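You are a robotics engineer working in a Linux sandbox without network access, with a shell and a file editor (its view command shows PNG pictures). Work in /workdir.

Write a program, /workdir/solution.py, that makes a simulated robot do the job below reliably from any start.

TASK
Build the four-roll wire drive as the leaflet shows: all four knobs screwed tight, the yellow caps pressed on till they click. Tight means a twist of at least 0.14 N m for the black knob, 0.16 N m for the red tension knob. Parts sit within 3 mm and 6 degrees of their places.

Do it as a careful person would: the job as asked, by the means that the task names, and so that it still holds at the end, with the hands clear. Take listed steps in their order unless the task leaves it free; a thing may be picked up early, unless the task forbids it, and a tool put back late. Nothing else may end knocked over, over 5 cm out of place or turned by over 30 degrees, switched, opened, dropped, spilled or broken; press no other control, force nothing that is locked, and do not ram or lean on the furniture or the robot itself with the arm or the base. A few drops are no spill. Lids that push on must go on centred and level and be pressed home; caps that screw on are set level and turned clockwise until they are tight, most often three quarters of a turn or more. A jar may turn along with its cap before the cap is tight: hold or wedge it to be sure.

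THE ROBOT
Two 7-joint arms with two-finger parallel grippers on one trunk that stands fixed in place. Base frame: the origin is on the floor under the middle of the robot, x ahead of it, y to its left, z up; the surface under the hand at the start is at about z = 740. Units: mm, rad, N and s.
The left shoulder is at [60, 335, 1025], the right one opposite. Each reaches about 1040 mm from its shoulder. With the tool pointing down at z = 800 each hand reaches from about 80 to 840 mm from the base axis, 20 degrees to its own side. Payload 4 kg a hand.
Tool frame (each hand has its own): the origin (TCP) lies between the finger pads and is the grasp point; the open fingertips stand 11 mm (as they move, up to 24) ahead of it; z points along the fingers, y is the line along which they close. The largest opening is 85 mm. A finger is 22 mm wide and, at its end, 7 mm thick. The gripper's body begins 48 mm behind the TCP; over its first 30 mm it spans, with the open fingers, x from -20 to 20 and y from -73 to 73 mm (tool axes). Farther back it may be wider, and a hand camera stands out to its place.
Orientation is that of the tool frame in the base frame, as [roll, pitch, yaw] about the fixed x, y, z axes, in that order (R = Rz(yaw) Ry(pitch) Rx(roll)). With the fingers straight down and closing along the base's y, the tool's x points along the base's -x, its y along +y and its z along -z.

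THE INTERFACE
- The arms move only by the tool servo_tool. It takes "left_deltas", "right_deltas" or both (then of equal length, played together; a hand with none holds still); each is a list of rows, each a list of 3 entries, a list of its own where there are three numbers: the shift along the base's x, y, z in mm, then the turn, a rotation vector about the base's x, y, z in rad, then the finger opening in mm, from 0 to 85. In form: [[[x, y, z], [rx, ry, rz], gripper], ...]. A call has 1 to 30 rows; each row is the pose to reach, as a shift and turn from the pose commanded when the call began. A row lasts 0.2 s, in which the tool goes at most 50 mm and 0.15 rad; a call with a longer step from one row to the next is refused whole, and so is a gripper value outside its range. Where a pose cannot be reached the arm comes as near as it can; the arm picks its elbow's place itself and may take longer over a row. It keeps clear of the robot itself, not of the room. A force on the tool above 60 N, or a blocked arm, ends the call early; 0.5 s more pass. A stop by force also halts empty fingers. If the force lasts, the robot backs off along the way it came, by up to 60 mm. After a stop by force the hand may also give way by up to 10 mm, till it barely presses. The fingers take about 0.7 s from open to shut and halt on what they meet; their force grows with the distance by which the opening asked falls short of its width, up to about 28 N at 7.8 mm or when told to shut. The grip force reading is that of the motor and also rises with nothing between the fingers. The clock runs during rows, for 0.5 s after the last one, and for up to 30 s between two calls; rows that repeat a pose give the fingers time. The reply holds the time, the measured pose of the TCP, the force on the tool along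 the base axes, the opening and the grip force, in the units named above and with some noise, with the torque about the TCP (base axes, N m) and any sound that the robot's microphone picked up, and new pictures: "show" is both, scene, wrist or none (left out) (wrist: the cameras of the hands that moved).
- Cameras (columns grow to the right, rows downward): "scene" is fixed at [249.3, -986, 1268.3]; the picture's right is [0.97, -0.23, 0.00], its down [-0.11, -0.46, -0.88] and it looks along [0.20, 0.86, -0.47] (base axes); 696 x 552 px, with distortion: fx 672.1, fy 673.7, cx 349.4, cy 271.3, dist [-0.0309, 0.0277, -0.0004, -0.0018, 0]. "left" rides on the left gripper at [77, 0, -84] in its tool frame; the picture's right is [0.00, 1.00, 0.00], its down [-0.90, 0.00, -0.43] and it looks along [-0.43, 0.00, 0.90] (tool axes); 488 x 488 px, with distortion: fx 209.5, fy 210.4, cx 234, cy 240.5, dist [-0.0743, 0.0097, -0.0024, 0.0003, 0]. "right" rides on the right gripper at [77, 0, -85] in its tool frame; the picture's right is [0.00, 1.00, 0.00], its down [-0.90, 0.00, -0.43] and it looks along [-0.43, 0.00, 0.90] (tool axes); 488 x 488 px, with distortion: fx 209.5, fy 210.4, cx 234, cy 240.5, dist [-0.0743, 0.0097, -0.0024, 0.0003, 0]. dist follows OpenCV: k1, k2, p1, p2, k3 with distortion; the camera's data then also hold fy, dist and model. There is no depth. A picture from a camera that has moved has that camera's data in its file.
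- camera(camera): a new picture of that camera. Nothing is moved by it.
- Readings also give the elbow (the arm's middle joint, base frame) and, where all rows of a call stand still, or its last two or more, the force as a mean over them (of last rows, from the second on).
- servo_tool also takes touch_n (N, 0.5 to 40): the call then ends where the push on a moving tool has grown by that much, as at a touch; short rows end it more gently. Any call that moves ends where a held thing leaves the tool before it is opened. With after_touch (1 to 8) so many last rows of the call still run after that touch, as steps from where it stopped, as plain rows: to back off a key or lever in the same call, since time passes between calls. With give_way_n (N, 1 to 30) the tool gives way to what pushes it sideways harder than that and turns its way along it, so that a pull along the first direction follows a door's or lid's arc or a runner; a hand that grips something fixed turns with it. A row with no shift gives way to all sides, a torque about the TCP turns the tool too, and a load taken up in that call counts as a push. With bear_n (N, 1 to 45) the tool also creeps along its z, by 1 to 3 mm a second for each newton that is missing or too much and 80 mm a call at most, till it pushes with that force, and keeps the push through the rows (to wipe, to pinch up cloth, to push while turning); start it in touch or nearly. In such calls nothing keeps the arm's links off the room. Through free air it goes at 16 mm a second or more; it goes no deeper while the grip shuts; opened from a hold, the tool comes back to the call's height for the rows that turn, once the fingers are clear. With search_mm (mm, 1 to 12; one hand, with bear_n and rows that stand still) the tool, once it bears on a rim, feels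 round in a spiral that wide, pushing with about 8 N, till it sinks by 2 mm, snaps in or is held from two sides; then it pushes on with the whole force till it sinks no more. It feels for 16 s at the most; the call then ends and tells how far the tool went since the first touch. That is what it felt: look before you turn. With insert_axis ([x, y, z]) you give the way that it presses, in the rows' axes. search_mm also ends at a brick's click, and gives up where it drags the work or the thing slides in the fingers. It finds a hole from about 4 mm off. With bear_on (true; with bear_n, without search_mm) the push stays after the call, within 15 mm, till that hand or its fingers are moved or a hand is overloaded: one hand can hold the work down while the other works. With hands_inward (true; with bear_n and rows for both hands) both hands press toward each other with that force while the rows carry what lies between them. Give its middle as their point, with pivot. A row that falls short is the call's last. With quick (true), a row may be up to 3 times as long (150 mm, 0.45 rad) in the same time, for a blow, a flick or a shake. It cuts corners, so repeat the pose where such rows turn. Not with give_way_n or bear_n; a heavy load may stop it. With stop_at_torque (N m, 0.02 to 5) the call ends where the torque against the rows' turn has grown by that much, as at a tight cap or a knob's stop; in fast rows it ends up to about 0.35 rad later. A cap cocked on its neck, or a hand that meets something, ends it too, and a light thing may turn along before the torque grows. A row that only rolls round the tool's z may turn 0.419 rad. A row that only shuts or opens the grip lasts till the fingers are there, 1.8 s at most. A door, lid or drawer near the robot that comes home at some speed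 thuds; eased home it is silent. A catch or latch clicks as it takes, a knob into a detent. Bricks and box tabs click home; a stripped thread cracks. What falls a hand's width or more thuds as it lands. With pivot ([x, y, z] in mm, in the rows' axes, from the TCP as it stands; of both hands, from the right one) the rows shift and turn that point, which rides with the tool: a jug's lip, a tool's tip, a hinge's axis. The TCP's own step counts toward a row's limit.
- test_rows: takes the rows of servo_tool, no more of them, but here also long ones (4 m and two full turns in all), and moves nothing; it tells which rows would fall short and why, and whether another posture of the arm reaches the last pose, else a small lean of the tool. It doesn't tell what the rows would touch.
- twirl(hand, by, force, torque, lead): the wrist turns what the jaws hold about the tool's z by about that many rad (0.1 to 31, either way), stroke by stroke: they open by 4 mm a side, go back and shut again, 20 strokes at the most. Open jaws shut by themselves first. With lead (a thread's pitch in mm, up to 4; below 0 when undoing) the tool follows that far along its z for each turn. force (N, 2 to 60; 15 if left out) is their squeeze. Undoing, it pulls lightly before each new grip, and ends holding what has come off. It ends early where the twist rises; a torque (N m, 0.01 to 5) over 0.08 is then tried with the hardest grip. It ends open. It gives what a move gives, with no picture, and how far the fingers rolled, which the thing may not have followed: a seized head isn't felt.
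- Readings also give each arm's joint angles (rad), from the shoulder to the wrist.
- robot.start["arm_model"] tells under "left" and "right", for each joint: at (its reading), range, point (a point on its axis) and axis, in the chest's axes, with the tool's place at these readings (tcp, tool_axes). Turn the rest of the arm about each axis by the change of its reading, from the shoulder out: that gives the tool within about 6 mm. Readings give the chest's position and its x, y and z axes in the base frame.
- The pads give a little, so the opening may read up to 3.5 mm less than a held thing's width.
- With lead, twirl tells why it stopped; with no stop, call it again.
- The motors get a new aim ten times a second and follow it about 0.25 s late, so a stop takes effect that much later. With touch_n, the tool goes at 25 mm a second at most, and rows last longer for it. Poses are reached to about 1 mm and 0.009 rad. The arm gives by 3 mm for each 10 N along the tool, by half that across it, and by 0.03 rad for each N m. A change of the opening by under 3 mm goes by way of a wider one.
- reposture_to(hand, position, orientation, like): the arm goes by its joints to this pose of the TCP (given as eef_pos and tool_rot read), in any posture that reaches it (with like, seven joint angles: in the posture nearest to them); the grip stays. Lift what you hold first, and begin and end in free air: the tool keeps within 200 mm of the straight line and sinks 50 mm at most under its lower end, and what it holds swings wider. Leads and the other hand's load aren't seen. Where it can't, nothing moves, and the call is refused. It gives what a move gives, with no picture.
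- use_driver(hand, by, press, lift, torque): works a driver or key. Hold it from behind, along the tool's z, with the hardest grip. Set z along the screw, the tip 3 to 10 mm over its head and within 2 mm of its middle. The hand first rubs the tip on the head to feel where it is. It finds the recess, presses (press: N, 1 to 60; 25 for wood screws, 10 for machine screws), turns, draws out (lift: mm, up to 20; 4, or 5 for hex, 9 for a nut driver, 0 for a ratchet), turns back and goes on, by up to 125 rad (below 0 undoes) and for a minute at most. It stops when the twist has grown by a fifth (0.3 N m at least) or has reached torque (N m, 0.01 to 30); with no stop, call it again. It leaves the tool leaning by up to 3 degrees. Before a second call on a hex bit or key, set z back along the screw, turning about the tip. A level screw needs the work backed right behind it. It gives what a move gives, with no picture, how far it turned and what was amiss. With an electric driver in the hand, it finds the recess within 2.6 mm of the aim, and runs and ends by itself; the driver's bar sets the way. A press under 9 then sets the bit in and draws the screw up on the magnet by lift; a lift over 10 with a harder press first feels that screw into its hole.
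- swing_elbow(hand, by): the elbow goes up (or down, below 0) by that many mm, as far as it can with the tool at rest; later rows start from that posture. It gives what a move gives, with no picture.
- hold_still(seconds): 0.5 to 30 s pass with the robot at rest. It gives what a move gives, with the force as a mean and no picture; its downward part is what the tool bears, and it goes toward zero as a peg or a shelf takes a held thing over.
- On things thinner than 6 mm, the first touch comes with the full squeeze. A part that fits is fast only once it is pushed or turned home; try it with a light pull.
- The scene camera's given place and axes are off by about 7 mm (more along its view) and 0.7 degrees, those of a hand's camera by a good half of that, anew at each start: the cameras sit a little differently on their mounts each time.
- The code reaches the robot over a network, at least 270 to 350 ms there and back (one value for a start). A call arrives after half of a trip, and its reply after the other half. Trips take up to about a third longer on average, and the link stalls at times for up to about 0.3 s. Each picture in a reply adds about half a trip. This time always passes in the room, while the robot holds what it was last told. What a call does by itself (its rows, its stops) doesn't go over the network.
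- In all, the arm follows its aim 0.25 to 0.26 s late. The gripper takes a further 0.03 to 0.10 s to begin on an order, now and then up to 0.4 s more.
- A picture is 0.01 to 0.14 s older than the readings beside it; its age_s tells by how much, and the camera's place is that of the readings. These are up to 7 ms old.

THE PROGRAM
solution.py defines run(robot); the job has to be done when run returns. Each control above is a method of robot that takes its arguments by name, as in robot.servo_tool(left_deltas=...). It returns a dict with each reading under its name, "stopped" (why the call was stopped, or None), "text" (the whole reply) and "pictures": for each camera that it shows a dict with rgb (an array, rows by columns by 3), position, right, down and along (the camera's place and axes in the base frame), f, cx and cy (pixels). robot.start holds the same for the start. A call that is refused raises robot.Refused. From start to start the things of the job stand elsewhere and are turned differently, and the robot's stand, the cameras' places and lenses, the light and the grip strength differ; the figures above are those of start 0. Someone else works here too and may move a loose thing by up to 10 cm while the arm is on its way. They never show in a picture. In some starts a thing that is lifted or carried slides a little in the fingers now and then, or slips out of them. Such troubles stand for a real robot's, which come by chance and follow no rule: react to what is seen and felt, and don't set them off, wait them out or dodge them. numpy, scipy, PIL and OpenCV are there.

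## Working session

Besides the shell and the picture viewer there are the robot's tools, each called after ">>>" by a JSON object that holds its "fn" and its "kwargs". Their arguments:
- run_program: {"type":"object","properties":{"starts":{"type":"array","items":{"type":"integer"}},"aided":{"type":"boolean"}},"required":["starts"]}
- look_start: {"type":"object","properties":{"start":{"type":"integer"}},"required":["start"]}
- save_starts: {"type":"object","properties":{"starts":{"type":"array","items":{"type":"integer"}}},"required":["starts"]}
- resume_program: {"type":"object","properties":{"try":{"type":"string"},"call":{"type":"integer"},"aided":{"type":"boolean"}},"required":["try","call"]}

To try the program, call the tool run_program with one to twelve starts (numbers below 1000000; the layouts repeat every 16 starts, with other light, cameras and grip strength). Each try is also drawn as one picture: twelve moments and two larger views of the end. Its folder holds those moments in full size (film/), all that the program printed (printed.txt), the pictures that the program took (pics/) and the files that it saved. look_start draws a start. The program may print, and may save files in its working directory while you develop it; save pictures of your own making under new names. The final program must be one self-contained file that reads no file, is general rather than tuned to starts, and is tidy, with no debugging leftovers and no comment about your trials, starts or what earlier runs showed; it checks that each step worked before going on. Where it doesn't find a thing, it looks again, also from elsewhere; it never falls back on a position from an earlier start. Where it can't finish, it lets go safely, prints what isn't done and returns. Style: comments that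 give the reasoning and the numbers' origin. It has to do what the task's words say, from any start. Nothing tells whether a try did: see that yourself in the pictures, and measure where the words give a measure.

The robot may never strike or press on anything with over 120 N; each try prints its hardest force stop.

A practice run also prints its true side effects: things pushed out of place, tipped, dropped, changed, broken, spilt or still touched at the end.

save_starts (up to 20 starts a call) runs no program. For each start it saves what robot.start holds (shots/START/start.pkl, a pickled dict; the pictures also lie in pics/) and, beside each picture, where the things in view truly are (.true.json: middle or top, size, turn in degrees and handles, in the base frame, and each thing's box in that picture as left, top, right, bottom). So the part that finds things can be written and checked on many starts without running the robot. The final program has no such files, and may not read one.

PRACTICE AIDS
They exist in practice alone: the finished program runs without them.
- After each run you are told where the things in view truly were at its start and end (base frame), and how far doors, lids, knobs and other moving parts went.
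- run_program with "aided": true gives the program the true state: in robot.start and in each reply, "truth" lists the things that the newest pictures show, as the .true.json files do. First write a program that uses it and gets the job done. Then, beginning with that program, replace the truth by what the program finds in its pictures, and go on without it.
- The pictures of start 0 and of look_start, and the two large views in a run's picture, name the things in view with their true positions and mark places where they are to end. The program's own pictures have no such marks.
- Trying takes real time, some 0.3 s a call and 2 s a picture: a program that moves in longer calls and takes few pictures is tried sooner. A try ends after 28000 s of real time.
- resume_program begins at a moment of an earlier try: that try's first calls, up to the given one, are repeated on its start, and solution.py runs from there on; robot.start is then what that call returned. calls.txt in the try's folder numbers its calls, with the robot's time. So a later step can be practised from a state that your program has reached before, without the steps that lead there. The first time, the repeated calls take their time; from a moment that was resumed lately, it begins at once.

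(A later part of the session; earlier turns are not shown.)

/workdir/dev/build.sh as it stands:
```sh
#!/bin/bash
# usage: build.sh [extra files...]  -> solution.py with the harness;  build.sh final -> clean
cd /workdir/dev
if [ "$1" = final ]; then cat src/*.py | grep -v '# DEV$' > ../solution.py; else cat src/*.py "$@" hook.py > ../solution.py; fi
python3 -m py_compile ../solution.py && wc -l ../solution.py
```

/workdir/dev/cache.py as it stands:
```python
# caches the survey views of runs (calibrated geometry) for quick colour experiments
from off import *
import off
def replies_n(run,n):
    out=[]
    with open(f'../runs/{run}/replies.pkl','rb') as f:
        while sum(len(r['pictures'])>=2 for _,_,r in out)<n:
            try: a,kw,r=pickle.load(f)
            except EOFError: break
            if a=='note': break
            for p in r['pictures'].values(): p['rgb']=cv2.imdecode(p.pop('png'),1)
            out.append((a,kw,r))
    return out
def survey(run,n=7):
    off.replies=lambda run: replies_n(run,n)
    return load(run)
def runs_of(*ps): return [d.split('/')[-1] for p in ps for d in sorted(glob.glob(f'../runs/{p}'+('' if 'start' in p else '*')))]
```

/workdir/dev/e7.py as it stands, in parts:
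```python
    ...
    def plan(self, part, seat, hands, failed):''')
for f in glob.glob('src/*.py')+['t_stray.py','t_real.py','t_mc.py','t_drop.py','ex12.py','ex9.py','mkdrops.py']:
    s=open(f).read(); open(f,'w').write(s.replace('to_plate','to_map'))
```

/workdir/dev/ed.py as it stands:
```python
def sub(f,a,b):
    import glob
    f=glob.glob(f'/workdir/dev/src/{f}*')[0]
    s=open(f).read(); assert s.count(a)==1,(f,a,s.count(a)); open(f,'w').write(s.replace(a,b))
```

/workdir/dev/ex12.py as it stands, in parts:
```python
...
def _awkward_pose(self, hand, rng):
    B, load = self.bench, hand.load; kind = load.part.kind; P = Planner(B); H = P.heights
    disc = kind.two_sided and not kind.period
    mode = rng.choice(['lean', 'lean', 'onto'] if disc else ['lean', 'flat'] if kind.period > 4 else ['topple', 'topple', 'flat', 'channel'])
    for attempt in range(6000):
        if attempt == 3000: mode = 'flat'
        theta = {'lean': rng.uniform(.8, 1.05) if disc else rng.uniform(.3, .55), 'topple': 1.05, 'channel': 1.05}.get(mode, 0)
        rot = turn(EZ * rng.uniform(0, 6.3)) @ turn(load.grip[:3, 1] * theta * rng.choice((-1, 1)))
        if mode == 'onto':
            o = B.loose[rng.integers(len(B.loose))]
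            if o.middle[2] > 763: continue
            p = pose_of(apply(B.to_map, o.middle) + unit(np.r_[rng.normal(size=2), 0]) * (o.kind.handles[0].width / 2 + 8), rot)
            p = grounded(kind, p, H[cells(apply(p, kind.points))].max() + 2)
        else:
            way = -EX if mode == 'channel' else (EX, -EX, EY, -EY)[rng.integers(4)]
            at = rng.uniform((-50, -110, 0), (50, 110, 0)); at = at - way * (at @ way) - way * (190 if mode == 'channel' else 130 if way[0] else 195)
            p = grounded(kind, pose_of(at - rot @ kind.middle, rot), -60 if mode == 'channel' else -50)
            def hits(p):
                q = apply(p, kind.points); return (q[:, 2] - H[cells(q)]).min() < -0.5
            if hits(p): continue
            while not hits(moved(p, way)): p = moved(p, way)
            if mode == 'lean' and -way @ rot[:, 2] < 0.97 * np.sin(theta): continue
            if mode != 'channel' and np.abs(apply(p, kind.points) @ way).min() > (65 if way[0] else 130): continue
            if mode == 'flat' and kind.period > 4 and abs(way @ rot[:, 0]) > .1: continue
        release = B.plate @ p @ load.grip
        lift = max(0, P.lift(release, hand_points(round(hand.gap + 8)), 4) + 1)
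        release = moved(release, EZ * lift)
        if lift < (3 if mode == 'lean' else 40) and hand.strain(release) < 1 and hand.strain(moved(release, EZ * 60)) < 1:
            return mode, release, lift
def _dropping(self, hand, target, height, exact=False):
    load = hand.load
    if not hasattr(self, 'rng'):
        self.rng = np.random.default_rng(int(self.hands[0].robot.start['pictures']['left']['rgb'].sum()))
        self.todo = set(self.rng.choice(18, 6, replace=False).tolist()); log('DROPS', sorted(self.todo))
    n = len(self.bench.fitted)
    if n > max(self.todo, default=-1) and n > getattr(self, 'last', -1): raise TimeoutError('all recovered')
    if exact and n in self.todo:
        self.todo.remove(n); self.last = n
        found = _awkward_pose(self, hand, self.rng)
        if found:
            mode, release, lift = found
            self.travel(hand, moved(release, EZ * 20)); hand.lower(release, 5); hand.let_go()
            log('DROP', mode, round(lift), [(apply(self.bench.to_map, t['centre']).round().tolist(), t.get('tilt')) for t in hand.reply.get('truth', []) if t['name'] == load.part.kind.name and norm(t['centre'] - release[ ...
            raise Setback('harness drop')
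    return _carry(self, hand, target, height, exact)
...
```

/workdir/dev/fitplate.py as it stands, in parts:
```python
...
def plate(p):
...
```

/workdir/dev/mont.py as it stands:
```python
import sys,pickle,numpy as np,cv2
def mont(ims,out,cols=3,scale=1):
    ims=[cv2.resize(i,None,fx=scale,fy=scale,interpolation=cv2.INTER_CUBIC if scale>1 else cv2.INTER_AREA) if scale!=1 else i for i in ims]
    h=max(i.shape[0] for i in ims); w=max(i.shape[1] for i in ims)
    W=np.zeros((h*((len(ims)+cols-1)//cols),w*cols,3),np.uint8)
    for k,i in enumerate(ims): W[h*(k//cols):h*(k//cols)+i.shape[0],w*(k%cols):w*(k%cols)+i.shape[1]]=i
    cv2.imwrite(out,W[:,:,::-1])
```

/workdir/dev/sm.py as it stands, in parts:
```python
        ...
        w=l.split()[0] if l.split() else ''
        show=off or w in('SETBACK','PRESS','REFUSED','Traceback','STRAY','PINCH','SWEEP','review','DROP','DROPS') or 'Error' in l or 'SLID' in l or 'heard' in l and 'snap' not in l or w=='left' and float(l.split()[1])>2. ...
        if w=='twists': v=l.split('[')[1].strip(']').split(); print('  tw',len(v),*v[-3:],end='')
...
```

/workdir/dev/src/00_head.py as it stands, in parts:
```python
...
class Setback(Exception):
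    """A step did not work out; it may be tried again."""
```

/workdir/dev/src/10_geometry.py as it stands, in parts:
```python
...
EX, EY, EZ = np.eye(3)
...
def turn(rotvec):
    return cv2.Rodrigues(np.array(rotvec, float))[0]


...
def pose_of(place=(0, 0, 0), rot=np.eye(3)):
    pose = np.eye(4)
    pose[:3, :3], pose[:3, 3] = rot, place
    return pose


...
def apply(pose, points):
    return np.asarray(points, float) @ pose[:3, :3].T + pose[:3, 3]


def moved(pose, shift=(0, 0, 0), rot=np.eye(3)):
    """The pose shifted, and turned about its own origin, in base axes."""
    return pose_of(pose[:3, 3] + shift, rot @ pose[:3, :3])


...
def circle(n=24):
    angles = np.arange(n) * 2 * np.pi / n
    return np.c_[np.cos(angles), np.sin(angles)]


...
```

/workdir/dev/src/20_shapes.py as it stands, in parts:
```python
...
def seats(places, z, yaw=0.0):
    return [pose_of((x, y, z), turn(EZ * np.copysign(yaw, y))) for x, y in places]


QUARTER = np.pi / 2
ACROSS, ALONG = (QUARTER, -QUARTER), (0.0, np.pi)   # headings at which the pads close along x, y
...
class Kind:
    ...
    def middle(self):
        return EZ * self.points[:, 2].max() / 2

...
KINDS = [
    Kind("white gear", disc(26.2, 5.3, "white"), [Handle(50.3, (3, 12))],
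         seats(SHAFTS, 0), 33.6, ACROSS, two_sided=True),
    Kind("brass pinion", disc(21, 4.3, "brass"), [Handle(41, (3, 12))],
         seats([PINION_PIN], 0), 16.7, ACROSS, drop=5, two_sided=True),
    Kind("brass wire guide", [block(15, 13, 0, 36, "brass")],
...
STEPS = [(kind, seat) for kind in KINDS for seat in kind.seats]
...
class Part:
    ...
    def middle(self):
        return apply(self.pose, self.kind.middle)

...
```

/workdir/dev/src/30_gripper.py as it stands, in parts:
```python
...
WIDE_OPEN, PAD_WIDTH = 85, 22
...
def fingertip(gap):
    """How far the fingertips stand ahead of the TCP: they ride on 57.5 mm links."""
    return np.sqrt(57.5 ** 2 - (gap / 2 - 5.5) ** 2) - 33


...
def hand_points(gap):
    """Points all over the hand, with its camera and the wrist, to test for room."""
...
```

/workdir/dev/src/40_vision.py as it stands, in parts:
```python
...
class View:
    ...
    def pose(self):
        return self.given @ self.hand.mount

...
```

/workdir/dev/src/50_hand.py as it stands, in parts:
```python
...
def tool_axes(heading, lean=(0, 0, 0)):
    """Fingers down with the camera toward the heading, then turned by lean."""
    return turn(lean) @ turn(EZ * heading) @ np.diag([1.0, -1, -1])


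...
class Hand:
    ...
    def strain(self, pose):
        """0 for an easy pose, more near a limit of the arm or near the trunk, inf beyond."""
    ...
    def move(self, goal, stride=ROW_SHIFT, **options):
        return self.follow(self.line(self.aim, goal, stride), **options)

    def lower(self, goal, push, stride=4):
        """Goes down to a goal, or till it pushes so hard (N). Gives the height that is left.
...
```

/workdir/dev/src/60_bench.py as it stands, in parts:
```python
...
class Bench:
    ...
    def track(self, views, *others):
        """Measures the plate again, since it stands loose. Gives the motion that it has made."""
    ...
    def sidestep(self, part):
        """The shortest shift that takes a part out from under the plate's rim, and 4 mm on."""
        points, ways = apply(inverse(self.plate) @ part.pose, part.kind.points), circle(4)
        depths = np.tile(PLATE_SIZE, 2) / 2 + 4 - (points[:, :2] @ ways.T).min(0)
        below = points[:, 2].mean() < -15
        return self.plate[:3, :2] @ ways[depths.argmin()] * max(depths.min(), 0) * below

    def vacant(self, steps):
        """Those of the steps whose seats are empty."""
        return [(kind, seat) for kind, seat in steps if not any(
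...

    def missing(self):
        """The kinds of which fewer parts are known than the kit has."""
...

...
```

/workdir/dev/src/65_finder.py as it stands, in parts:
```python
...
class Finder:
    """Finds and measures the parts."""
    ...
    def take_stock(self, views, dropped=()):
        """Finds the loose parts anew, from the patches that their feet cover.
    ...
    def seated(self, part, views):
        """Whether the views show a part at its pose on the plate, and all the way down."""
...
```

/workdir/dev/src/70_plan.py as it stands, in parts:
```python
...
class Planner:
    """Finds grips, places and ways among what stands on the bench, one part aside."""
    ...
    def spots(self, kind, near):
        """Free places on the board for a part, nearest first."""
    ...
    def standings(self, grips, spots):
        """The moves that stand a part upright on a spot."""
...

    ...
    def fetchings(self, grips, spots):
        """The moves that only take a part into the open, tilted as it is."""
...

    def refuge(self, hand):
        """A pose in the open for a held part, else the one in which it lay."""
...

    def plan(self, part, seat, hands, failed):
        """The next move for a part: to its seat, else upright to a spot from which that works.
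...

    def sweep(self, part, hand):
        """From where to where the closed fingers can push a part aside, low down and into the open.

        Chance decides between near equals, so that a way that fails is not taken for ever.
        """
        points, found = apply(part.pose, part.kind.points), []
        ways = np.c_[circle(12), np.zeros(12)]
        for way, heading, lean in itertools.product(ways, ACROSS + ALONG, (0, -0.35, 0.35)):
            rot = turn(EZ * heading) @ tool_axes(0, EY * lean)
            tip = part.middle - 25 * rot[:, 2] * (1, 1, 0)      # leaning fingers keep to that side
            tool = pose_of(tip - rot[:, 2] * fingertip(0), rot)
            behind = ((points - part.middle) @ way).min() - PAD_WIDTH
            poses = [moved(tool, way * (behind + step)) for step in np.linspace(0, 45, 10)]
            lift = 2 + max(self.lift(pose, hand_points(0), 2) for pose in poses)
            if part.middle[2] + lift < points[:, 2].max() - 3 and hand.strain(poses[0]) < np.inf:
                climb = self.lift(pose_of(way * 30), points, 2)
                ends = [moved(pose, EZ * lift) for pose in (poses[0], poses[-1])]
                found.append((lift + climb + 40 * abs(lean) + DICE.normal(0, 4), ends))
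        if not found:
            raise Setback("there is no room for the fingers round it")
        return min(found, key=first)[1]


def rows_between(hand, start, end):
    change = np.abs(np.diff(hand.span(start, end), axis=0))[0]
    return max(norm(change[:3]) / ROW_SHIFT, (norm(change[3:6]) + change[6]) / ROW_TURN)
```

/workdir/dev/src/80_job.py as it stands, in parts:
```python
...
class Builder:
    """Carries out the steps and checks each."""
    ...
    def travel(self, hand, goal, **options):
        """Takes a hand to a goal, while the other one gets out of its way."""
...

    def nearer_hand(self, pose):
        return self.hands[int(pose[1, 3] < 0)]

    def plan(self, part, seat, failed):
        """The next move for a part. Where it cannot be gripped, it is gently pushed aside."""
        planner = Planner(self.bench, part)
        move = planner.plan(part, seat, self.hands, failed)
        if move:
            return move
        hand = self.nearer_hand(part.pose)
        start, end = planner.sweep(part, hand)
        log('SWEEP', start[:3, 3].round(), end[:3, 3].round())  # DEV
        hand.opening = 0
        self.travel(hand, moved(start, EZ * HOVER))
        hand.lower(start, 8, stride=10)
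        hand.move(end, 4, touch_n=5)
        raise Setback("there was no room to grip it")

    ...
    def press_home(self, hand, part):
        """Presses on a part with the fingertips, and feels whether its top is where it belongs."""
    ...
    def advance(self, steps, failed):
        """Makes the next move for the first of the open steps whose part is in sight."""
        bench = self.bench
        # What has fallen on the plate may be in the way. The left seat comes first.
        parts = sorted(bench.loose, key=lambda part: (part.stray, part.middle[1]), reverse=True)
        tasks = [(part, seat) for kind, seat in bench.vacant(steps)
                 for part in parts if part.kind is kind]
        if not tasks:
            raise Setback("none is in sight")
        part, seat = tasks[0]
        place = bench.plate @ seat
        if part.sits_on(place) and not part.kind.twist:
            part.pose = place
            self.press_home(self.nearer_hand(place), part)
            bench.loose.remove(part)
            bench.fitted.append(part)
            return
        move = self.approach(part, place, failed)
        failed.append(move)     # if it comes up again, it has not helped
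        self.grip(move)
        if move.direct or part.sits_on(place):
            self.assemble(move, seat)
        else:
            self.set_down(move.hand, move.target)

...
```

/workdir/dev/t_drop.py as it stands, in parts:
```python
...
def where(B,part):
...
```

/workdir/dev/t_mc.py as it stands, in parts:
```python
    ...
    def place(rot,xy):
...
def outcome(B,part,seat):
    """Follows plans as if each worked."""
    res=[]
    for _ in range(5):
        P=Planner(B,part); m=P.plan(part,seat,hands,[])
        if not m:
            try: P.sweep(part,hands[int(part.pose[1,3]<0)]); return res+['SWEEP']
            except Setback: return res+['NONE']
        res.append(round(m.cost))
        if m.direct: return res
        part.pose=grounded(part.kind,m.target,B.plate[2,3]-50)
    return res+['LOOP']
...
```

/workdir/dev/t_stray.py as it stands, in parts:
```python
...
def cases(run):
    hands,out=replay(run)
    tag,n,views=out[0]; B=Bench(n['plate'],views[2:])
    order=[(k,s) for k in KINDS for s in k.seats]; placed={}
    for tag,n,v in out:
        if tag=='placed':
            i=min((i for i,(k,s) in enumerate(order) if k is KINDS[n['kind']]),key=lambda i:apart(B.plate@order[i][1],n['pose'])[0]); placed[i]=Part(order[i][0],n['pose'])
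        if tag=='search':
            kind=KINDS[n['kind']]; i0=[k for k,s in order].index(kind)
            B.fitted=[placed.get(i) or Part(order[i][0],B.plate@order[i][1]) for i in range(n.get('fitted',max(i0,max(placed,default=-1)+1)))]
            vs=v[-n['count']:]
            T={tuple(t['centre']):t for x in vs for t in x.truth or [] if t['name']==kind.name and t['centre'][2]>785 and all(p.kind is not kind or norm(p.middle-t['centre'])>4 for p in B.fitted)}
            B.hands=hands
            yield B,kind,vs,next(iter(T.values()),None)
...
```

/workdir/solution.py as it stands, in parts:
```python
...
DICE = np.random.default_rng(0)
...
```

```bash
cd /workdir/dev; export OMP_NUM_THREADS=1 OPENBLAS_NUM_THREADS=1; sed -i 's/release = B.plate @ p/release = B.frame @ p/' ex12.py; cat >> ex12.py <<'E'
_seated = Finder.seated
Finder.seated = lambda self, part, views: _seated(self, part, views) or bool(part.kind.twist)
_advance = Builder.advance
def _meddling(self, steps, failed):
    B = self.bench; n = len(B.fitted)
    if hasattr(self, 'rng') and not hasattr(self, 'when'):
        r = np.random.default_rng(int(self.hands[0].robot.start['pictures']['right']['rgb'].sum()))
        self.when, self.what = r.integers(6, 12), r.choice(['shove', 'knock', 'knock2'])
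    if n == getattr(self, 'when', -1):
        self.when = -1; hand = self.hands[0]; hand.opening = 0
        a, b = {'shove': ((-30, 145, -6), (-30, 122, -6)), 'knock': ((-15, 82, 30), (12, 82, 30)), 'knock2': ((35, 0, 30), (8, 0, 30))}[self.what]
        a, b = (pose_of(apply(B.plate, p) + EZ * fingertip(0), tool_axes(0 if self.what == 'shove' else -QUARTER)) for p in (a, b))
        self.travel(hand, moved(a, EZ * 60)); hand.lower(a, 8, stride=10); hand.move(b, 3); hand.move(moved(a, EZ * 0)); hand.move(moved(a, EZ * 60), show='wrist')
        log('DROP', self.what, [(apply(B.to_map, t['centre']).round().tolist(), t.get('tilt')) for t in hand.reply.get('truth', []) if 'guide' in t['name']])
        if self.what != 'shove': raise Setback('harness knock')
    return _advance(self, steps, failed)
Builder.advance = _meddling
LIMIT = 1500
E
sed -i 's/self.rng.choice(18, 6, replace=False).tolist())/self.rng.choice(18, 6, replace=False).tolist()) - {14, 15, 16, 17} | {11}/' ex12.py
sed -i "s/'DROP','DROPS')/'DROP','DROPS','TRACK','TOPPLED','SIDESTEP')/" sm.py
python3 - <<'E'
s=open('t_stray.py').read()
s=s.replace("            vs=v[-n['count']:]\n","            vs=v[-n['count']:]\n            if 'parts' in n: B.plate=n['plate']; B.fitted=[Part(KINDS[k],p) for k,p in n['parts']]\n")
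open('t_stray.py','w').write(s)
E
cat > t_e.py <<'E'
from t_stray import *
import off; off.log=print
for run,name in (('023_start2103','brass wire'),('023_start2106','grooved')):
  for B,kind,vs,t in cases(run):
    if name not in kind.name: continue
    t0=time.time(); B.track(vs[:4]); print('t',time.time()-t0); F=Finder(B); print([(F.seated(p,vs[:4]),round(DEV.best.edges,2)) for p in B.fitted], len(B.vacant(STEPS)))
    F.take_stock(vs,[kind]); print([k.name for k in B.missing()])
    for p in B.loose:
        if p.kind is kind:
            print(p.kind.name,p.middle,p.pose[:3,2],p.stray,p.merit,B.sidestep(p))
            P=Planner(B,p); m=P.plan(p,B.plate@kind.seats[1],B.hands,[]); print(m and (m.cost,m.grasp[:3,2]))
            if not m: print(P.sweep(p,B.hands[0]))
            else:
                h=m.hand; h.load=m.load; h.aim=m.hover; print(Planner(B).refuge(h))
    break
E
python3 t_e.py
```

```text
track [-0.1  0.1] -0.06 0.68
t 0.8213770389556885
[(np.True_, np.float64(0.73)), (np.True_, np.float64(0.74)), (np.True_, np.float64(0.7)), (np.True_, np.float64(0.72))] 14
[]
brass wire guide [369.21 105.45 756.25] [-0.2   0.98  0.  ] False 439.51875628137816 [-9.52  0.01 -0.  ]
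NoneTraceback (most recent call last):
  File "/workdir/dev/t_e.py", line 12, in <module>
    if not m: print(P.sweep(p,B.hands[0]))
                    ~~~~~~~^^^^^^^^^^^^^^
  File "SOL", line 1631, in sweep
    raise Setback("there is no room for the fingers round it")
off.Setback: there is no room for the fingers round it
```

```bash
cd /workdir/dev; export OMP_NUM_THREADS=1 OPENBLAS_NUM_THREADS=1; python3 - <<'E'
from ed import sub
s=open('src/70_plan.py').read()
i=s.index('    def sweep('); j=s.index('def rows_between')
s=s[:i]+'''    def sweep(self, part, hands):
        """Which hand's closed fingers can push a part into the open, and from where to where.

        Chance decides between near equals, so that a way that fails is not taken for ever.
        """
        points, found = apply(part.pose, part.kind.points), []
        ways = np.c_[circle(12), np.zeros(12)]
        for way, heading, lean in itertools.product(ways, ACROSS + ALONG, (0, -0.35, 0.35)):
            rot = turn(EZ * heading) @ tool_axes(0, EY * lean)
            tip = part.middle - 25 * rot[:, 2] * (1, 1, 0)      # leaning fingers keep to that side
            tool = pose_of(tip - rot[:, 2] * fingertip(0), rot)
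            behind = ((points - part.middle) @ way).min() - PAD_WIDTH
            poses = [moved(tool, way * (behind + step)) for step in np.linspace(0, 45, 10)]
            lift = 2 + max(self.lift(pose, hand_points(0), 2) for pose in poses)
            if part.middle[2] + lift < points[:, 2].max() - 3:
                climb = self.lift(pose_of(way * 30), points, 2)
                cost = lift + climb + 40 * abs(lean) + DICE.normal(0, 4)
                start, end = moved(poses[0], EZ * lift), moved(poses[-1], EZ * lift)
                found += [(cost + 20 * hand.strain(start), hand, start, end) for hand in hands]
        cost, *push = min(found, key=first, default=(np.inf,))
        if cost == np.inf:
            raise Setback("there is no room for the fingers round it")
        return push


'''+s[j:]
open('src/70_plan.py','w').write(s)
sub('80','''        hand = self.nearer_hand(part.pose)
        start, end = planner.sweep(part, hand)
''','''        hand, start, end = planner.sweep(part, self.hands)
''')
sub('80','''    def nearer_hand(self, pose):
        return self.hands[int(pose[1, 3] < 0)]

''','')
sub('80','self.press_home(self.nearer_hand(place), part)','self.press_home(self.hands[int(place[1, 3] < 0)], part)')
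E
sed -i 's/P.sweep(p,B.hands\[0\])/P.sweep(p,B.hands)/' t_e.py; sed -i 's/P.sweep(part,hands\[int(part.pose\[1,3\]<0)\])/P.sweep(part,hands)/' t_mc.py; python3 t_e.py
```

```text
track [-0.1  0.1] -0.06 0.68
t 0.9132835865020752
[(np.True_, np.float64(0.73)), (np.True_, np.float64(0.74)), (np.True_, np.float64(0.7)), (np.True_, np.float64(0.72))] 14
[]
brass wire guide [369.21 105.45 756.25] [-0.2   0.98  0.  ] False 439.51875628137816 [-9.52  0.01 -0.  ]
None
[<off.Hand object at 0x7fd0b6e68a50>, array([[ -0.94,   0.  ,   0.34, 352.32],
       [  0.  ,   1.  ,  -0.  , 146.59],
       [ -0.34,   0.  ,  -0.94, 778.29],
       [  0.  ,   0.  ,   0.  ,   1.  ]]), array([[ -0.94,   0.  ,   0.34, 352.32],
       [  0.  ,   1.  ,  -0.  , 101.59],
       [ -0.34,   0.  ,  -0.94, 778.29],
       [  0.  ,   0.  ,   0.  ,   1.  ]])]
TRACK [-2.7  0.6] -1.15 0.59
t 1.055450201034546
[(np.True_, np.float64(0.62)), (np.True_, np.float64(0.6)), (np.True_, np.float64(0.69)), (np.True_, np.float64(0.7)), (np.True_, np.float64(0.68)), (np.True_, np.float64(0.64)), (np.True_, np.float64(0.72)), (np.True_, np.float64(0.54)), (np.True_, np.float64(0.53))] 9
[]
grooved drive roll [452.98 -18.17 828.99] [ 0.7   0.39 -0.6 ] True 292.6498114632184 [ 0. -0.  0.]
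(np.float64(126.3997032901568), array([ 0.7 ,  0.39, -0.6 ]))
[[ -0.71   0.07   0.7  448.79]
 [  0.45   0.8    0.39 -20.48]
 [ -0.53   0.59  -0.6  832.61]
 [  0.     0.     0.     1.  ]]
```

```bash
cd /workdir/dev; export OMP_NUM_THREADS=1 OPENBLAS_NUM_THREADS=1; python3 - <<'E'
from ed import sub
sub('70','''        found = next(self.fetchings([move], self.spots(part.kind, part.middle)), None)
        return found.target if found else part.pose
''','''        spots = self.spots(part.kind, part.middle)
        options = itertools.chain(self.standings([move], spots), self.fetchings([move], spots))
        return next((option.target for option in options), part.pose)
''')
E
python3 t_e.py | tail -4; ./build.sh ex12.py
```

```text
[[   1.     -0.      0.    474.65]
 [  -0.      1.     -0.   -150.85]
 [   0.     -0.      1.    750.32]
 [   0.      0.      0.      1.  ]]
2163 ../solution.py
```

>>> {"fn": "run_program", "kwargs": {"starts": [2100,2101,2102,2103,2105,2106,2107,2108], "aided": true}}

```text
start 2100: the program ran to its end; ended at 1030 s after 254 calls; force stops 0; side effects: wd knob0 is still touched; picture: runs/024_start2100/film.png
truly, at the start (base frame, mm): brass pinion middle [386.0, -193.0, 755.0], turned -152.0 degrees; white wire guide middle [372.0, -108.0, 758.0], turned 46.0 degrees; white gear middle [582.0, 343.0, 756.0], turned 66.0 degrees; grooved drive roll middle [702.0, 157.0, 756.0], turned -145.0 degrees; pressure arm middle [511.0, 302.0, 767.0], turned 73.0 degrees; black pressure roll middle [379.0, 312.0, 752.0], turned -129.0 degrees; brass wire guide middle [472.0, -109.0, 768.0], turned 82.0 degrees; white gear middle [697.0, -55.0, 756.0], turned 151.0 degrees; grooved drive roll middle [446.0, -34.0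, 756.0], turned -154.0 degrees; pressure arm middle [649.0, -255.0, 767.0], turned -90.0 degrees; black pressure roll middle [667.0, -361.0, 752.0], turned -37.0 degrees; brass wire guide middle [415.0, 26.0, 768.0], turned -179.0 degrees; black knob middle [771.0, 299.0, 752.0], turned -132.0 degrees; yellow axle cap middle [700.0, 379.0, 758.0], turned -107.0 degrees; red tension knob middle [658.0, 467.0, 763.0], turned -38.0 degrees; black knob middle [747.0, -165.0, 753.0], turned -86.0 degrees
truly, at the end (base frame, mm): brass pinion middle [561.0, 40.0, 806.0], turned 90.0 degrees; white wire guide middle [595.0, 40.0, 818.0], turned -90.0 degrees; white gear middle [574.0, 85.0, 806.0], turned 21.0 degrees; grooved drive roll middle [575.0, 85.0, 818.0], turned -115.0 degrees; pressure arm middle [615.0, 98.0, 817.0], turned 90.0 degrees; black pressure roll middle [616.0, 84.0, 818.0], turned -100.0 degrees; brass wire guide middle [595.0, -42.0, 818.0], turned 90.0 degrees; white gear middle [575.0, -5.0, 806.0], turned 21.0 degrees; grooved drive roll middle [575.0, -5.0, 818.0], turned -155.0 degrees; pressure arm middle [616.0, -19.0, 817.0], turned -90.0 degrees; black pressure roll middle [616.0, -5.0, 818.0], turned -140.0 degrees; brass wire guide middle [595.0, 122.0, 818.0], turned -90.0 degrees; black knob middle [771.0, 300.0, 752.0], turned -133.0 degrees; yellow axle cap middle [615.0, 84.0, 832.0], turned -152.0 degrees; red tension knob middle [658.0, 467.0, 763.0], turned -38.0 degrees; black knob middle [747.0, -165.0, 753.0], turned -86.0 degrees
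white gear: harness drop
brass pinion: harness drop
brass pinion: it is no longer where it was seen
grooved drive roll: harness knock
white wire guide: it is no longer where it was seen
black pressure roll: harness drop
yellow axle cap: harness drop
g
    return _advance(self, steps, failed)
  File "solution.py", line 1987, in advance
    self.set_down(move.hand, move.target)
    ~~~~~~~~~~~~~^^^^^^^^^^^^^^^^^^^^^^^^
  File "solution.py", line 1832, in set_down
    hand.lower(self.carry(hand, target, 25), 5)
               ~~~~~~~~~~^^^^^^^^^^^^^^^^^^
  File "solution.py", line 2081, in _dropping
    if n > max(self.todo, default=-1) and n > getattr(self, 'last', -1): raise TimeoutError('all recovered')
                                                                         ^^^^^^^^^^^^^^^^^^^^^^^^^^^^^^^^^^^
TimeoutError: all recovered

start 2101: the program ran to its end; ended at 1025 s after 236 calls; force stops 0; side effects: wd knob0 is still touched; picture: runs/024_start2101/film.png
truly, at the start (base frame, mm): brass pinion middle [553.0, 37.0, 756.0], turned 51.0 degrees; white wire guide middle [263.0, -230.0, 768.0], turned 110.0 degrees; white gear middle [576.0, 261.0, 754.0], turned 132.0 degrees; grooved drive roll middle [246.0, 311.0, 756.0], turned 38.0 degrees; pressure arm middle [525.0, 407.0, 764.0], turned 106.0 degrees; black pressure roll middle [391.0, 396.0, 751.0], turned -94.0 degrees; brass wire guide middle [425.0, 155.0, 768.0], turned -108.0 degrees; white gear middle [324.0, -221.0, 756.0], turned 58.0 degrees; grooved drive roll middle [406.0, -433.0, 746.0], turned 66.0 degrees; pressure arm middle [491.0, -379.0, 767.0], turned 54.0 degrees; black pressure roll middle [324.0, -365.0, 756.0], turned 88.0 degrees; brass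 wire guide middle [252.0, -68.0, 768.0], turned -117.0 degrees; black knob middle [593.0, -27.0, 753.0], turned -92.0 degrees; yellow axle cap middle [279.0, -9.0, 758.0], turned 17.0 degrees; red tension knob middle [418.0, 338.0, 773.0], turned -167.0 degrees; black knob middle [403.0, -241.0, 762.0], turned -163.0 degrees
truly, at the end (base frame, mm): brass pinion middle [411.0, -10.0, 806.0], turned -117.0 degrees; white wire guide middle [445.0, -10.0, 818.0], turned 90.0 degrees; white gear middle [424.0, 35.0, 806.0], turned -172.0 degrees; grooved drive roll middle [424.0, 36.0, 818.0], turned 38.0 degrees; pressure arm middle [465.0, 49.0, 817.0], turned 90.0 degrees; black pressure roll middle [465.0, 34.0, 818.0], turned -61.0 degrees; brass wire guide middle [445.0, 73.0, 818.0], turned -90.0 degrees; white gear middle [425.0, -55.0, 806.0], turned 88.0 degrees; grooved drive roll middle [425.0, -54.0, 818.0], turned 80.0 degrees; black pressure roll middle [465.0, -55.0, 818.0], turned 106.0 degrees; brass wire guide middle [445.0, -91.0, 818.0], turned -90.0 degrees; black knob middle [593.0, -27.0, 753.0], turned -88.0 degrees; yellow axle cap middle [465.0, -55.0, 832.0], turned -13.0 degrees; red tension knob middle [418.0, 338.0, 773.0], turned -167.0 degrees; black knob middle [403.0, -241.0, 762.0], turned -163.0 degrees; yellow axle cap middle [465.0, 35.0, 832.0], turned 34.0 degrees
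white gear: harness drop
brass pinion: harness drop
pressure arm: harness drop
black pressure roll: harness drop
black pressure roll: harness knock
black pressure roll: harness drop
black pressure roll: it sits askew in the fingers
g
    return _advance(self, steps, failed)
  File "solution.py", line 1987, in advance
    self.set_down(move.hand, move.target)
    ~~~~~~~~~~~~~^^^^^^^^^^^^^^^^^^^^^^^^
  File "solution.py", line 1832, in set_down
    hand.lower(self.carry(hand, target, 25), 5)
               ~~~~~~~~~~^^^^^^^^^^^^^^^^^^
  File "solution.py", line 2081, in _dropping
    if n > max(self.todo, default=-1) and n > getattr(self, 'last', -1): raise TimeoutError('all recovered')
                                                                         ^^^^^^^^^^^^^^^^^^^^^^^^^^^^^^^^^^^
TimeoutError: all recovered

start 2102: the program ran to its end; ended at 1315 s after 264 calls; force stops 0; side effects: none; picture: runs/024_start2102/film.png
truly, at the start (base frame, mm): brass pinion middle [247.0, -243.0, 756.0], turned -26.0 degrees; white wire guide middle [221.0, -187.0, 758.0], turned -90.0 degrees; white gear middle [382.0, 188.0, 756.0], turned 68.0 degrees; grooved drive roll middle [526.0, 265.0, 756.0], turned 81.0 degrees; pressure arm middle [579.0, 352.0, 766.0], turned -160.0 degrees; black pressure roll middle [384.0, 261.0, 756.0], turned 29.0 degrees; brass wire guide middle [261.0, -126.0, 768.0], turned 35.0 degrees; white gear middle [455.0, -187.0, 756.0], turned 16.0 degrees; grooved drive roll middle [543.0, -77.0, 756.0], turned 116.0 degrees; pressure arm middle [317.0, -234.0, 767.0], turned 71.0 degrees; black pressure roll middle [449.0, -456.0, 746.0], turned -109.0 degrees; brass wire guide middle [310.0, -13.0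, 768.0], turned -120.0 degrees; black knob middle [216.0, 134.0, 752.0], turned -137.0 degrees; yellow axle cap middle [432.0, 309.0, 758.0], turned -88.0 degrees; red tension knob middle [288.0, 144.0, 773.0], turned 106.0 degrees; black knob middle [587.0, -259.0, 752.0], turned -121.0 degrees
truly, at the end (base frame, mm): brass pinion middle [411.0, -10.0, 806.0], turned 15.0 degrees; white wire guide middle [506.0, -229.0, 768.0], turned -29.0 degrees; white gear middle [425.0, 36.0, 806.0], turned -150.0 degrees; grooved drive roll middle [425.0, 36.0, 818.0], turned 47.0 degrees; pressure arm middle [466.0, 49.0, 817.0], turned 91.0 degrees; black pressure roll middle [465.0, 35.0, 818.0], turned 76.0 degrees; brass wire guide middle [445.0, -92.0, 818.0], turned 90.0 degrees; white gear middle [425.0, -55.0, 806.0], turned 32.0 degrees; grooved drive roll middle [425.0, -55.0, 818.0], turned 56.0 degrees; pressure arm middle [466.0, -69.0, 817.0], turned -90.0 degrees; black pressure roll middle [546.0, -415.0, 752.0], turned -63.0 degrees; brass wire guide middle [446.0, 72.0, 818.0], turned -90.0 degrees; black knob middle [216.0, 134.0, 752.0], turned -137.0 degrees; yellow axle cap middle [432.0, 309.0, 758.0], turned -88.0 degrees; red tension knob middle [288.0, 144.0, 773.0], turned 106.0 degrees; black knob middle [587.0, -259.0, 752.0], turned -121.0 degrees
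white gear: harness drop
white gear: the fingers did not close on it as they should
white wire guide: harness drop
grooved drive roll: harness drop
grooved drive roll: it is no longer where it was seen
grooved drive roll: harness knock
black pressure roll: harness drop
black pressure roll: the fingers did not close on it as they should
white wire guide: stopped in row 1 (left hand): the held thing left the tool
white wire guide: stopped in row 1 (left hand): the held thing left the tool
white wire guide: the fingers did not close on it as they should
Not done: the white wire guide could not be fitted; 1 x white wire guide not fitted; 1 x black pressure roll not fitted; 2 x yellow axle cap not fitted; 2 x black knob not fitted; 2 x red tension knob not fitted.

start 2103: the program ran to its end; ended at 905 s after 223 calls; force stops 0; side effects: wd clip0 is still touched; picture: runs/024_start2103/film.png
truly, at the start (base frame, mm): brass pinion middle [272.0, -178.0, 756.0], turned -52.0 degrees; white wire guide middle [528.0, 89.0, 768.0], turned 142.0 degrees; white gear middle [310.0, 304.0, 756.0], turned 89.0 degrees; grooved drive roll middle [227.0, 43.0, 752.0], turned -68.0 degrees; pressure arm middle [369.0, 417.0, 767.0], turned -158.0 degrees; black pressure roll middle [223.0, 281.0, 751.0], turned -104.0 degrees; brass wire guide middle [549.0, 379.0, 768.0], turned 109.0 degrees; white gear middle [552.0, -36.0, 756.0], turned -154.0 degrees; grooved drive roll middle [374.0, -313.0, 756.0], turned -178.0 degrees; pressure arm middle [380.0, -187.0, 767.0], turned 152.0 degrees; black pressure roll middle [229.0, -107.0, 752.0], turned -166.0 degrees; brass wire guide middle [291.0, 105.0, 768.0], turned 139.0 degrees; black knob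 middle [335.0, 74.0, 762.0], turned -154.0 degrees; yellow axle cap middle [285.0, 193.0, 758.0], turned 0.0 degrees; red tension knob middle [480.0, 382.0, 773.0], turned -58.0 degrees; black knob middle [338.0, -114.0, 762.0], turned 19.0 degrees
truly, at the end (base frame, mm): brass pinion middle [411.0, 40.0, 806.0], turned 134.0 degrees; white wire guide middle [445.0, 40.0, 818.0], turned 90.0 degrees; white gear middle [424.0, -5.0, 806.0], turned -18.0 degrees; grooved drive roll middle [424.0, 85.0, 818.0], turned -134.0 degrees; pressure arm middle [465.0, 99.0, 817.0], turned 89.0 degrees; black pressure roll middle [465.0, 85.0, 818.0], turned -91.0 degrees; brass wire guide middle [445.0, 123.0, 818.0], turned 90.0 degrees; white gear middle [424.0, 85.0, 806.0], turned -108.0 degrees; grooved drive roll middle [425.0, -5.0, 818.0], turned -134.0 degrees; pressure arm middle [465.0, -19.0, 817.0], turned -90.0 degrees; black pressure roll middle [465.0, -5.0, 818.0], turned -129.0 degrees; brass wire guide middle [445.0, -42.0, 818.0], turned 87.0 degrees; black knob middle [335.0, 74.0, 762.0], turned -154.0 degrees; yellow axle cap middle [285.0, 194.0, 758.0], turned 1.0 degrees; red tension knob middle [480.0, 382.0, 773.0], turned -58.0 degrees; black knob middle [338.0, -114.0, 762.0], turned 19.0 degrees
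white gear: harness drop
white gear: it sits askew in the fingers
brass pinion: harness drop
brass wire guide: harness drop
black pressure roll: harness knock
black pressure roll: harness drop
", line 1985, in advance
    self.assemble(move, seat)
    ~~~~~~~~~~~~~^^^^^^^^^^^^
  File "solution.py", line 1879, in assemble
    self.set_on(hand, move.target)
    ~~~~~~~~~~~^^^^^^^^^^^^^^^^^^^
  File "solution.py", line 1860, in set_on
    goal = self.carry(hand, target, kind.entry + 10, exact=True)
  File "solution.py", line 2081, in _dropping
    if n > max(self.todo, default=-1) and n > getattr(self, 'last', -1): raise TimeoutError('all recovered')
                                                                         ^^^^^^^^^^^^^^^^^^^^^^^^^^^^^^^^^^^
TimeoutError: all recovered

start 2105: the program ran to its end; ended at 959 s after 216 calls; force stops 0; side effects: wd clip0 is still touched; picture: runs/024_start2105/film.png
truly, at the start (base frame, mm): brass pinion middle [646.0, 106.0, 756.0], turned 89.0 degrees; white wire guide middle [408.0, 75.0, 768.0], turned -62.0 degrees; white gear middle [597.0, 241.0, 756.0], turned -119.0 degrees; grooved drive roll middle [642.0, 18.0, 756.0], turned 7.0 degrees; pressure arm middle [641.0, 361.0, 767.0], turned 69.0 degrees; black pressure roll middle [559.0, 376.0, 756.0], turned 67.0 degrees; brass wire guide middle [365.0, 162.0, 768.0], turned 37.0 degrees; white gear middle [655.0, -346.0, 756.0], turned 135.0 degrees; grooved drive roll middle [341.0, -261.0, 756.0], turned -51.0 degrees; pressure arm middle [432.0, -363.0, 767.0], turned 7.0 degrees; black pressure roll middle [491.0, -246.0, 756.0], turned 167.0 degrees; brass wire guide middle [444.0, 7.0, 768.0], turned 67.0 degrees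; black knob middle [505.0, 245.0, 762.0], turned -146.0 degrees; yellow axle cap middle [328.0, 62.0, 748.0], turned -97.0 degrees; red tension knob middle [405.0, 312.0, 773.0], turned -46.0 degrees; black knob middle [525.0, -423.0, 752.0], turned 146.0 degrees
truly, at the end (base frame, mm): yellow axle cap middle [327.0, 63.0, 748.0], turned -98.0 degrees; red tension knob middle [405.0, 312.0, 773.0], turned -46.0 degrees; black knob middle [525.0, -423.0, 752.0], turned 146.0 degrees; drive parts board middle [505.0, -10.0, 745.0], turned -90.0 degrees; drive housing middle [535.0, -10.0, 792.0], turned -90.0 degrees; fittings carton right bottom flap middle [415.0, 765.0, 744.0], turned to -0.0 degrees (shut 90.0, open 0.0); fittings carton back bottom flap middle [411.0, 795.0, 751.0], turned to 0.0 degrees (shut 90.0, open 0.0); red tape gun middle [514.0, 564.0, 769.0], turned 10.0 degrees; fittings carton right wall middle [500.0, 765.0, 744.0], turned to 2.0 degrees (shut 90.0, open 0.0); fittings carton back wall middle [500.0, 795.0, 751.0], turned to 178.0 degrees (shut 90.0, open 0.0)
truly, parts that move: fittings carton right bottom flap turns from 90 (shut) to 0 (open) degrees: -0 at the start, -0 to -0 on the way, -0 at the end; fittings carton back bottom flap turns from 90 (shut) to 0 (open) degrees: 0 at the start, 0 to 0 on the way, 0 at the end; fittings carton right wall turns from 90 (shut) to 0 (open) degrees: 2 at the start, 2 to 2 on the way, 2 at the end; fittings carton back wall turns from 90 (shut) to 0 (open) degrees: 178 at the start, 178 to 178 on the way, 178 at the end
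white gear: harness drop
brass pinion: harness drop
grooved drive roll: harness knock
grooved drive roll: harness drop
black pressure roll: harness drop
black pressure roll: it is no longer where it was seen
black pressure roll: harness drop
yellow axle cap: it is no longer where it was seen
", line 1985, in advance
    self.assemble(move, seat)
    ~~~~~~~~~~~~~^^^^^^^^^^^^
  File "solution.py", line 1879, in assemble
    self.set_on(hand, move.target)
    ~~~~~~~~~~~^^^^^^^^^^^^^^^^^^^
  File "solution.py", line 1860, in set_on
    goal = self.carry(hand, target, kind.entry + 10, exact=True)
  File "solution.py", line 2081, in _dropping
    if n > max(self.todo, default=-1) and n > getattr(self, 'last', -1): raise TimeoutError('all recovered')
                                                                         ^^^^^^^^^^^^^^^^^^^^^^^^^^^^^^^^^^^
TimeoutError: all recovered

start 2106: the program ran to its end; ended at 1112 s after 247 calls; force stops 0; side effects: wd clip0 is still touched; picture: runs/024_start2106/film.png
truly, at the start (base frame, mm): brass pinion middle [565.0, 79.0, 756.0], turned -18.0 degrees; white wire guide middle [361.0, -227.0, 768.0], turned -171.0 degrees; white gear middle [273.0, 247.0, 756.0], turned 63.0 degrees; grooved drive roll middle [411.0, 206.0, 756.0], turned 20.0 degrees; pressure arm middle [413.0, 456.0, 759.0], turned -171.0 degrees; black pressure roll middle [376.0, 327.0, 756.0], turned -172.0 degrees; brass wire guide middle [457.0, 256.0, 768.0], turned -108.0 degrees; white gear middle [556.0, -168.0, 756.0], turned 93.0 degrees; grooved drive roll middle [548.0, -397.0, 746.0], turned -136.0 degrees; pressure arm middle [264.0, -224.0, 767.0], turned -53.0 degrees; black pressure roll middle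 [454.0, -276.0, 756.0], turned 6.0 degrees; brass wire guide middle [346.0, 19.0, 768.0], turned -30.0 degrees; black knob middle [261.0, 336.0, 762.0], turned 18.0 degrees; yellow axle cap middle [218.0, -15.0, 748.0], turned 79.0 degrees; red tension knob middle [565.0, 171.0, 773.0], turned 172.0 degrees; black knob middle [566.0, -248.0, 762.0], turned -84.0 degrees
truly, at the end (base frame, mm): brass pinion middle [411.0, 37.0, 806.0], turned -41.0 degrees; white wire guide middle [445.0, 37.0, 818.0], turned 90.0 degrees; white gear middle [424.0, 82.0, 806.0], turned 72.0 degrees; grooved drive roll middle [424.0, 82.0, 818.0], turned -22.0 degrees; pressure arm middle [465.0, 96.0, 817.0], turned 90.0 degrees; black pressure roll middle [465.0, 82.0, 818.0], turned 160.0 degrees; brass wire guide middle [445.0, 119.0, 818.0], turned -90.0 degrees; white gear middle [425.0, -8.0, 806.0], turned -43.0 degrees; grooved drive roll middle [425.0, -8.0, 818.0], turned -75.0 degrees; pressure arm middle [466.0, -22.0, 817.0], turned -89.0 degrees; black pressure roll middle [466.0, -7.0, 818.0], turned 46.0 degrees; brass wire guide middle [445.0, -45.0, 818.0], turned -89.0 degrees; black knob middle [261.0, 336.0, 762.0], turned 18.0 degrees; yellow axle cap middle [218.0, -15.0, 748.0], turned 79.0 degrees; red tension knob middle [565.0, 171.0, 773.0], turned 172.0 degrees; black knob middle [566.0, -248.0, 762.0], turned -84.0 degrees
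white gear: it is no longer where it was seen
white gear: harness drop
brass wire guide: stopped in row 13 (right hand): the held thing left the tool
white wire guide: harness drop
pressure arm: harness drop
pressure arm: stopped in row 10 (left hand): the held thing left the tool
grooved drive roll: harness drop
black pressure roll: harness drop
black pressure roll: it is no longer where it was seen
", line 1985, in advance
    self.assemble(move, seat)
    ~~~~~~~~~~~~~^^^^^^^^^^^^
  File "solution.py", line 1879, in assemble
    self.set_on(hand, move.target)
    ~~~~~~~~~~~^^^^^^^^^^^^^^^^^^^
  File "solution.py", line 1860, in set_on
    goal = self.carry(hand, target, kind.entry + 10, exact=True)
  File "solution.py", line 2081, in _dropping
    if n > max(self.todo, default=-1) and n > getattr(self, 'last', -1): raise TimeoutError('all recovered')
                                                                         ^^^^^^^^^^^^^^^^^^^^^^^^^^^^^^^^^^^
TimeoutError: all recovered

start 2107: the program ran to its end; ended at 1096 s after 250 calls; force stops 0; side effects: wd clip1 is still touched; picture: runs/024_start2107/film.png
truly, at the start (base frame, mm): brass pinion middle [604.0, -181.0, 756.0], turned 130.0 degrees; white wire guide middle [381.0, -312.0, 768.0], turned -99.0 degrees; white gear middle [286.0, 194.0, 755.0], turned 177.0 degrees; grooved drive roll middle [628.0, 186.0, 753.0], turned 29.0 degrees; pressure arm middle [420.0, 97.0, 767.0], turned -84.0 degrees; black pressure roll middle [498.0, 214.0, 756.0], turned -156.0 degrees; brass wire guide middle [571.0, -44.0, 768.0], turned -29.0 degrees; white gear middle [358.0, -541.0, 746.0], turned 88.0 degrees; grooved drive roll middle [329.0, -453.0, 756.0], turned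 -116.0 degrees; pressure arm middle [566.0, -387.0, 767.0], turned 77.0 degrees; black pressure roll middle [474.0, -329.0, 756.0], turned 113.0 degrees; brass wire guide middle [268.0, 36.0, 758.0], turned 19.0 degrees; black knob middle [511.0, 347.0, 752.0], turned -88.0 degrees; yellow axle cap middle [399.0, -72.0, 758.0], turned 173.0 degrees; red tension knob middle [425.0, 209.0, 773.0], turned -91.0 degrees; black knob middle [658.0, -483.0, 754.0], turned -92.0 degrees
truly, at the end (base frame, mm): brass pinion middle [461.0, -110.0, 806.0], turned 162.0 degrees; brass wire guide middle [495.0, -192.0, 818.0], turned -90.0 degrees; white gear middle [475.0, -155.0, 806.0], turned 78.0 degrees; grooved drive roll middle [475.0, -155.0, 818.0], turned 14.0 degrees; black knob middle [511.0, 347.0, 752.0], turned -88.0 degrees; red tension knob middle [425.0, 209.0, 773.0], turned -91.0 degrees; yellow axle cap middle [576.0, -271.0, 758.0], turned -135.0 degrees; red tension knob middle [294.0, -289.0, 773.0], turned 23.0 degrees; drive housing middle [485.0, -110.0, 792.0], turned -90.0 degrees; drive parts board middle [455.0, -110.0, 745.0], turned -90.0 degrees; drive leaflet middle [782.0, -151.0, 873.0], turned -91.0 degrees; fittings carton back bottom flap middle [361.0, 695.0, 751.0], turned to 0.0 degrees (shut 90.0, open 0.0); fittings carton back wall middle [450.0, 695.0, 751.0], turned to 178.0 degrees (shut 90.0, open 0.0); red tape gun middle [464.0, 464.0, 769.0], turned 10.0 degrees; fittings carton front bottom flap middle [361.0, 845.0, 742.0], turned to 0.0 degrees (shut 90.0, open 0.0); fittings carton back top flap middle [539.0, 695.0, 751.0], turned to 0.0 degrees (shut 90.0, open 0.0)
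truly, parts that move: fittings carton back bottom flap turns from 90 (shut) to 0 (open) degrees: 0 at the start, 0 to 0 on the way, 0 at the end; fittings carton back wall turns from 90 (shut) to 0 (open) degrees: 178 at the start, 178 to 178 on the way, 178 at the end; fittings carton front bottom flap turns from 90 (shut) to 0 (open) degrees: 0 at the start, 0 to 0 on the way, 0 at the end; fittings carton back top flap turns from 90 (shut) to 0 (open) degrees: 0 at the start, 0 to 0 on the way, 0 at the end
white gear: harness drop
pressure arm: harness drop
pressure arm: the fingers did not close on it as they should
grooved drive roll: harness drop
grooved drive roll: harness drop
black pressure roll: harness drop
black pressure roll: it is no longer where it was seen
black pressure roll: harness drop
yellow axle cap: harness drop
g
    return _advance(self, steps, failed)
  File "solution.py", line 1987, in advance
    self.set_down(move.hand, move.target)
    ~~~~~~~~~~~~~^^^^^^^^^^^^^^^^^^^^^^^^
  File "solution.py", line 1832, in set_down
    hand.lower(self.carry(hand, target, 25), 5)
               ~~~~~~~~~~^^^^^^^^^^^^^^^^^^
  File "solution.py", line 2081, in _dropping
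    if n > max(self.todo, default=-1) and n > getattr(self, 'last', -1): raise TimeoutError('all recovered')
                                                                         ^^^^^^^^^^^^^^^^^^^^^^^^^^^^^^^^^^^
TimeoutError: all recovered

start 2108: the program ran to its end; ended at 1140 s after 268 calls; force stops 0; side effects: none; picture: runs/024_start2108/film.png
truly, at the start (base frame, mm): brass pinion middle [371.0, 64.0, 756.0], turned -36.0 degrees; white wire guide middle [584.0, -298.0, 768.0], turned 93.0 degrees; white gear middle [628.0, 127.0, 756.0], turned -45.0 degrees; grooved drive roll middle [490.0, 315.0, 756.0], turned 70.0 degrees; pressure arm middle [596.0, 298.0, 767.0], turned 36.0 degrees; black pressure roll middle [382.0, 293.0, 756.0], turned -24.0 degrees; brass wire guide middle [487.0, 205.0, 768.0], turned -83.0 degrees; white gear middle [584.0, -361.0, 756.0], turned 76.0 degrees; grooved drive roll middle [628.0, -129.0, 756.0], turned 3.0 degrees; pressure arm middle [391.0, -424.0, 767.0], turned 5.0 degrees; black pressure roll middle [479.0, -286.0, 756.0], turned 144.0 degrees; brass wire guide middle [685.0, -349.0, 758.0], turned 10.0 degrees; black knob middle [466.0, 102.0, 762.0], turned -105.0 degrees; yellow axle cap middle [660.0, -37.0, 758.0], turned 154.0 degrees; red tension knob middle [448.0, 150.0, 773.0], turned -170.0 degrees; black knob middle [426.0, -77.0, 762.0], turned 85.0 degrees
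truly, at the end (base frame, mm): brass pinion middle [512.0, -60.0, 806.0], turned -49.0 degrees; white wire guide middle [546.0, -60.0, 818.0], turned 90.0 degrees; white gear middle [525.0, -15.0, 806.0], turned -71.0 degrees; grooved drive roll middle [525.0, -15.0, 818.0], turned 115.0 degrees; pressure arm middle [566.0, -1.0, 817.0], turned -90.0 degrees; black pressure roll middle [559.0, -20.0, 824.0], turned -121.0 degrees; brass wire guide middle [546.0, 22.0, 818.0], turned 91.0 degrees; white gear middle [525.0, -104.0, 806.0], turned 31.0 degrees; grooved drive roll middle [525.0, -105.0, 818.0], turned 97.0 degrees; pressure arm middle [566.0, -119.0, 817.0], turned -90.0 degrees; black pressure roll middle [479.0, -286.0, 756.0], turned 144.0 degrees; brass wire guide middle [545.0, -141.0, 818.0], turned 90.0 degrees; black knob middle [466.0, 102.0, 762.0], turned -105.0 degrees; yellow axle cap middle [660.0, -37.0, 758.0], turned 154.0 degrees; red tension knob middle [448.0, 150.0, 773.0], turned -170.0 degrees; black knob middle [426.0, -77.0, 762.0], turned 85.0 degrees
white gear: it is no longer where it was seen
brass wire guide: harness drop
brass wire guide: stopped in row 7 (left hand): the held thing left the tool
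pressure arm: harness drop
black pressure roll: it is not down on its seat
black pressure roll: it is not seen on its seat
black pressure roll: the fingers met something on their way down
black pressure roll: the fingers met something on their way down
black pressure roll: it is not seen on its seat
black pressure roll: it is not down on its seat
Not done: the black pressure roll could not be fitted; 2 x black pressure roll not fitted; 2 x yellow axle cap not fitted; 2 x black knob not fitted; 2 x red tension knob not fitted.
```

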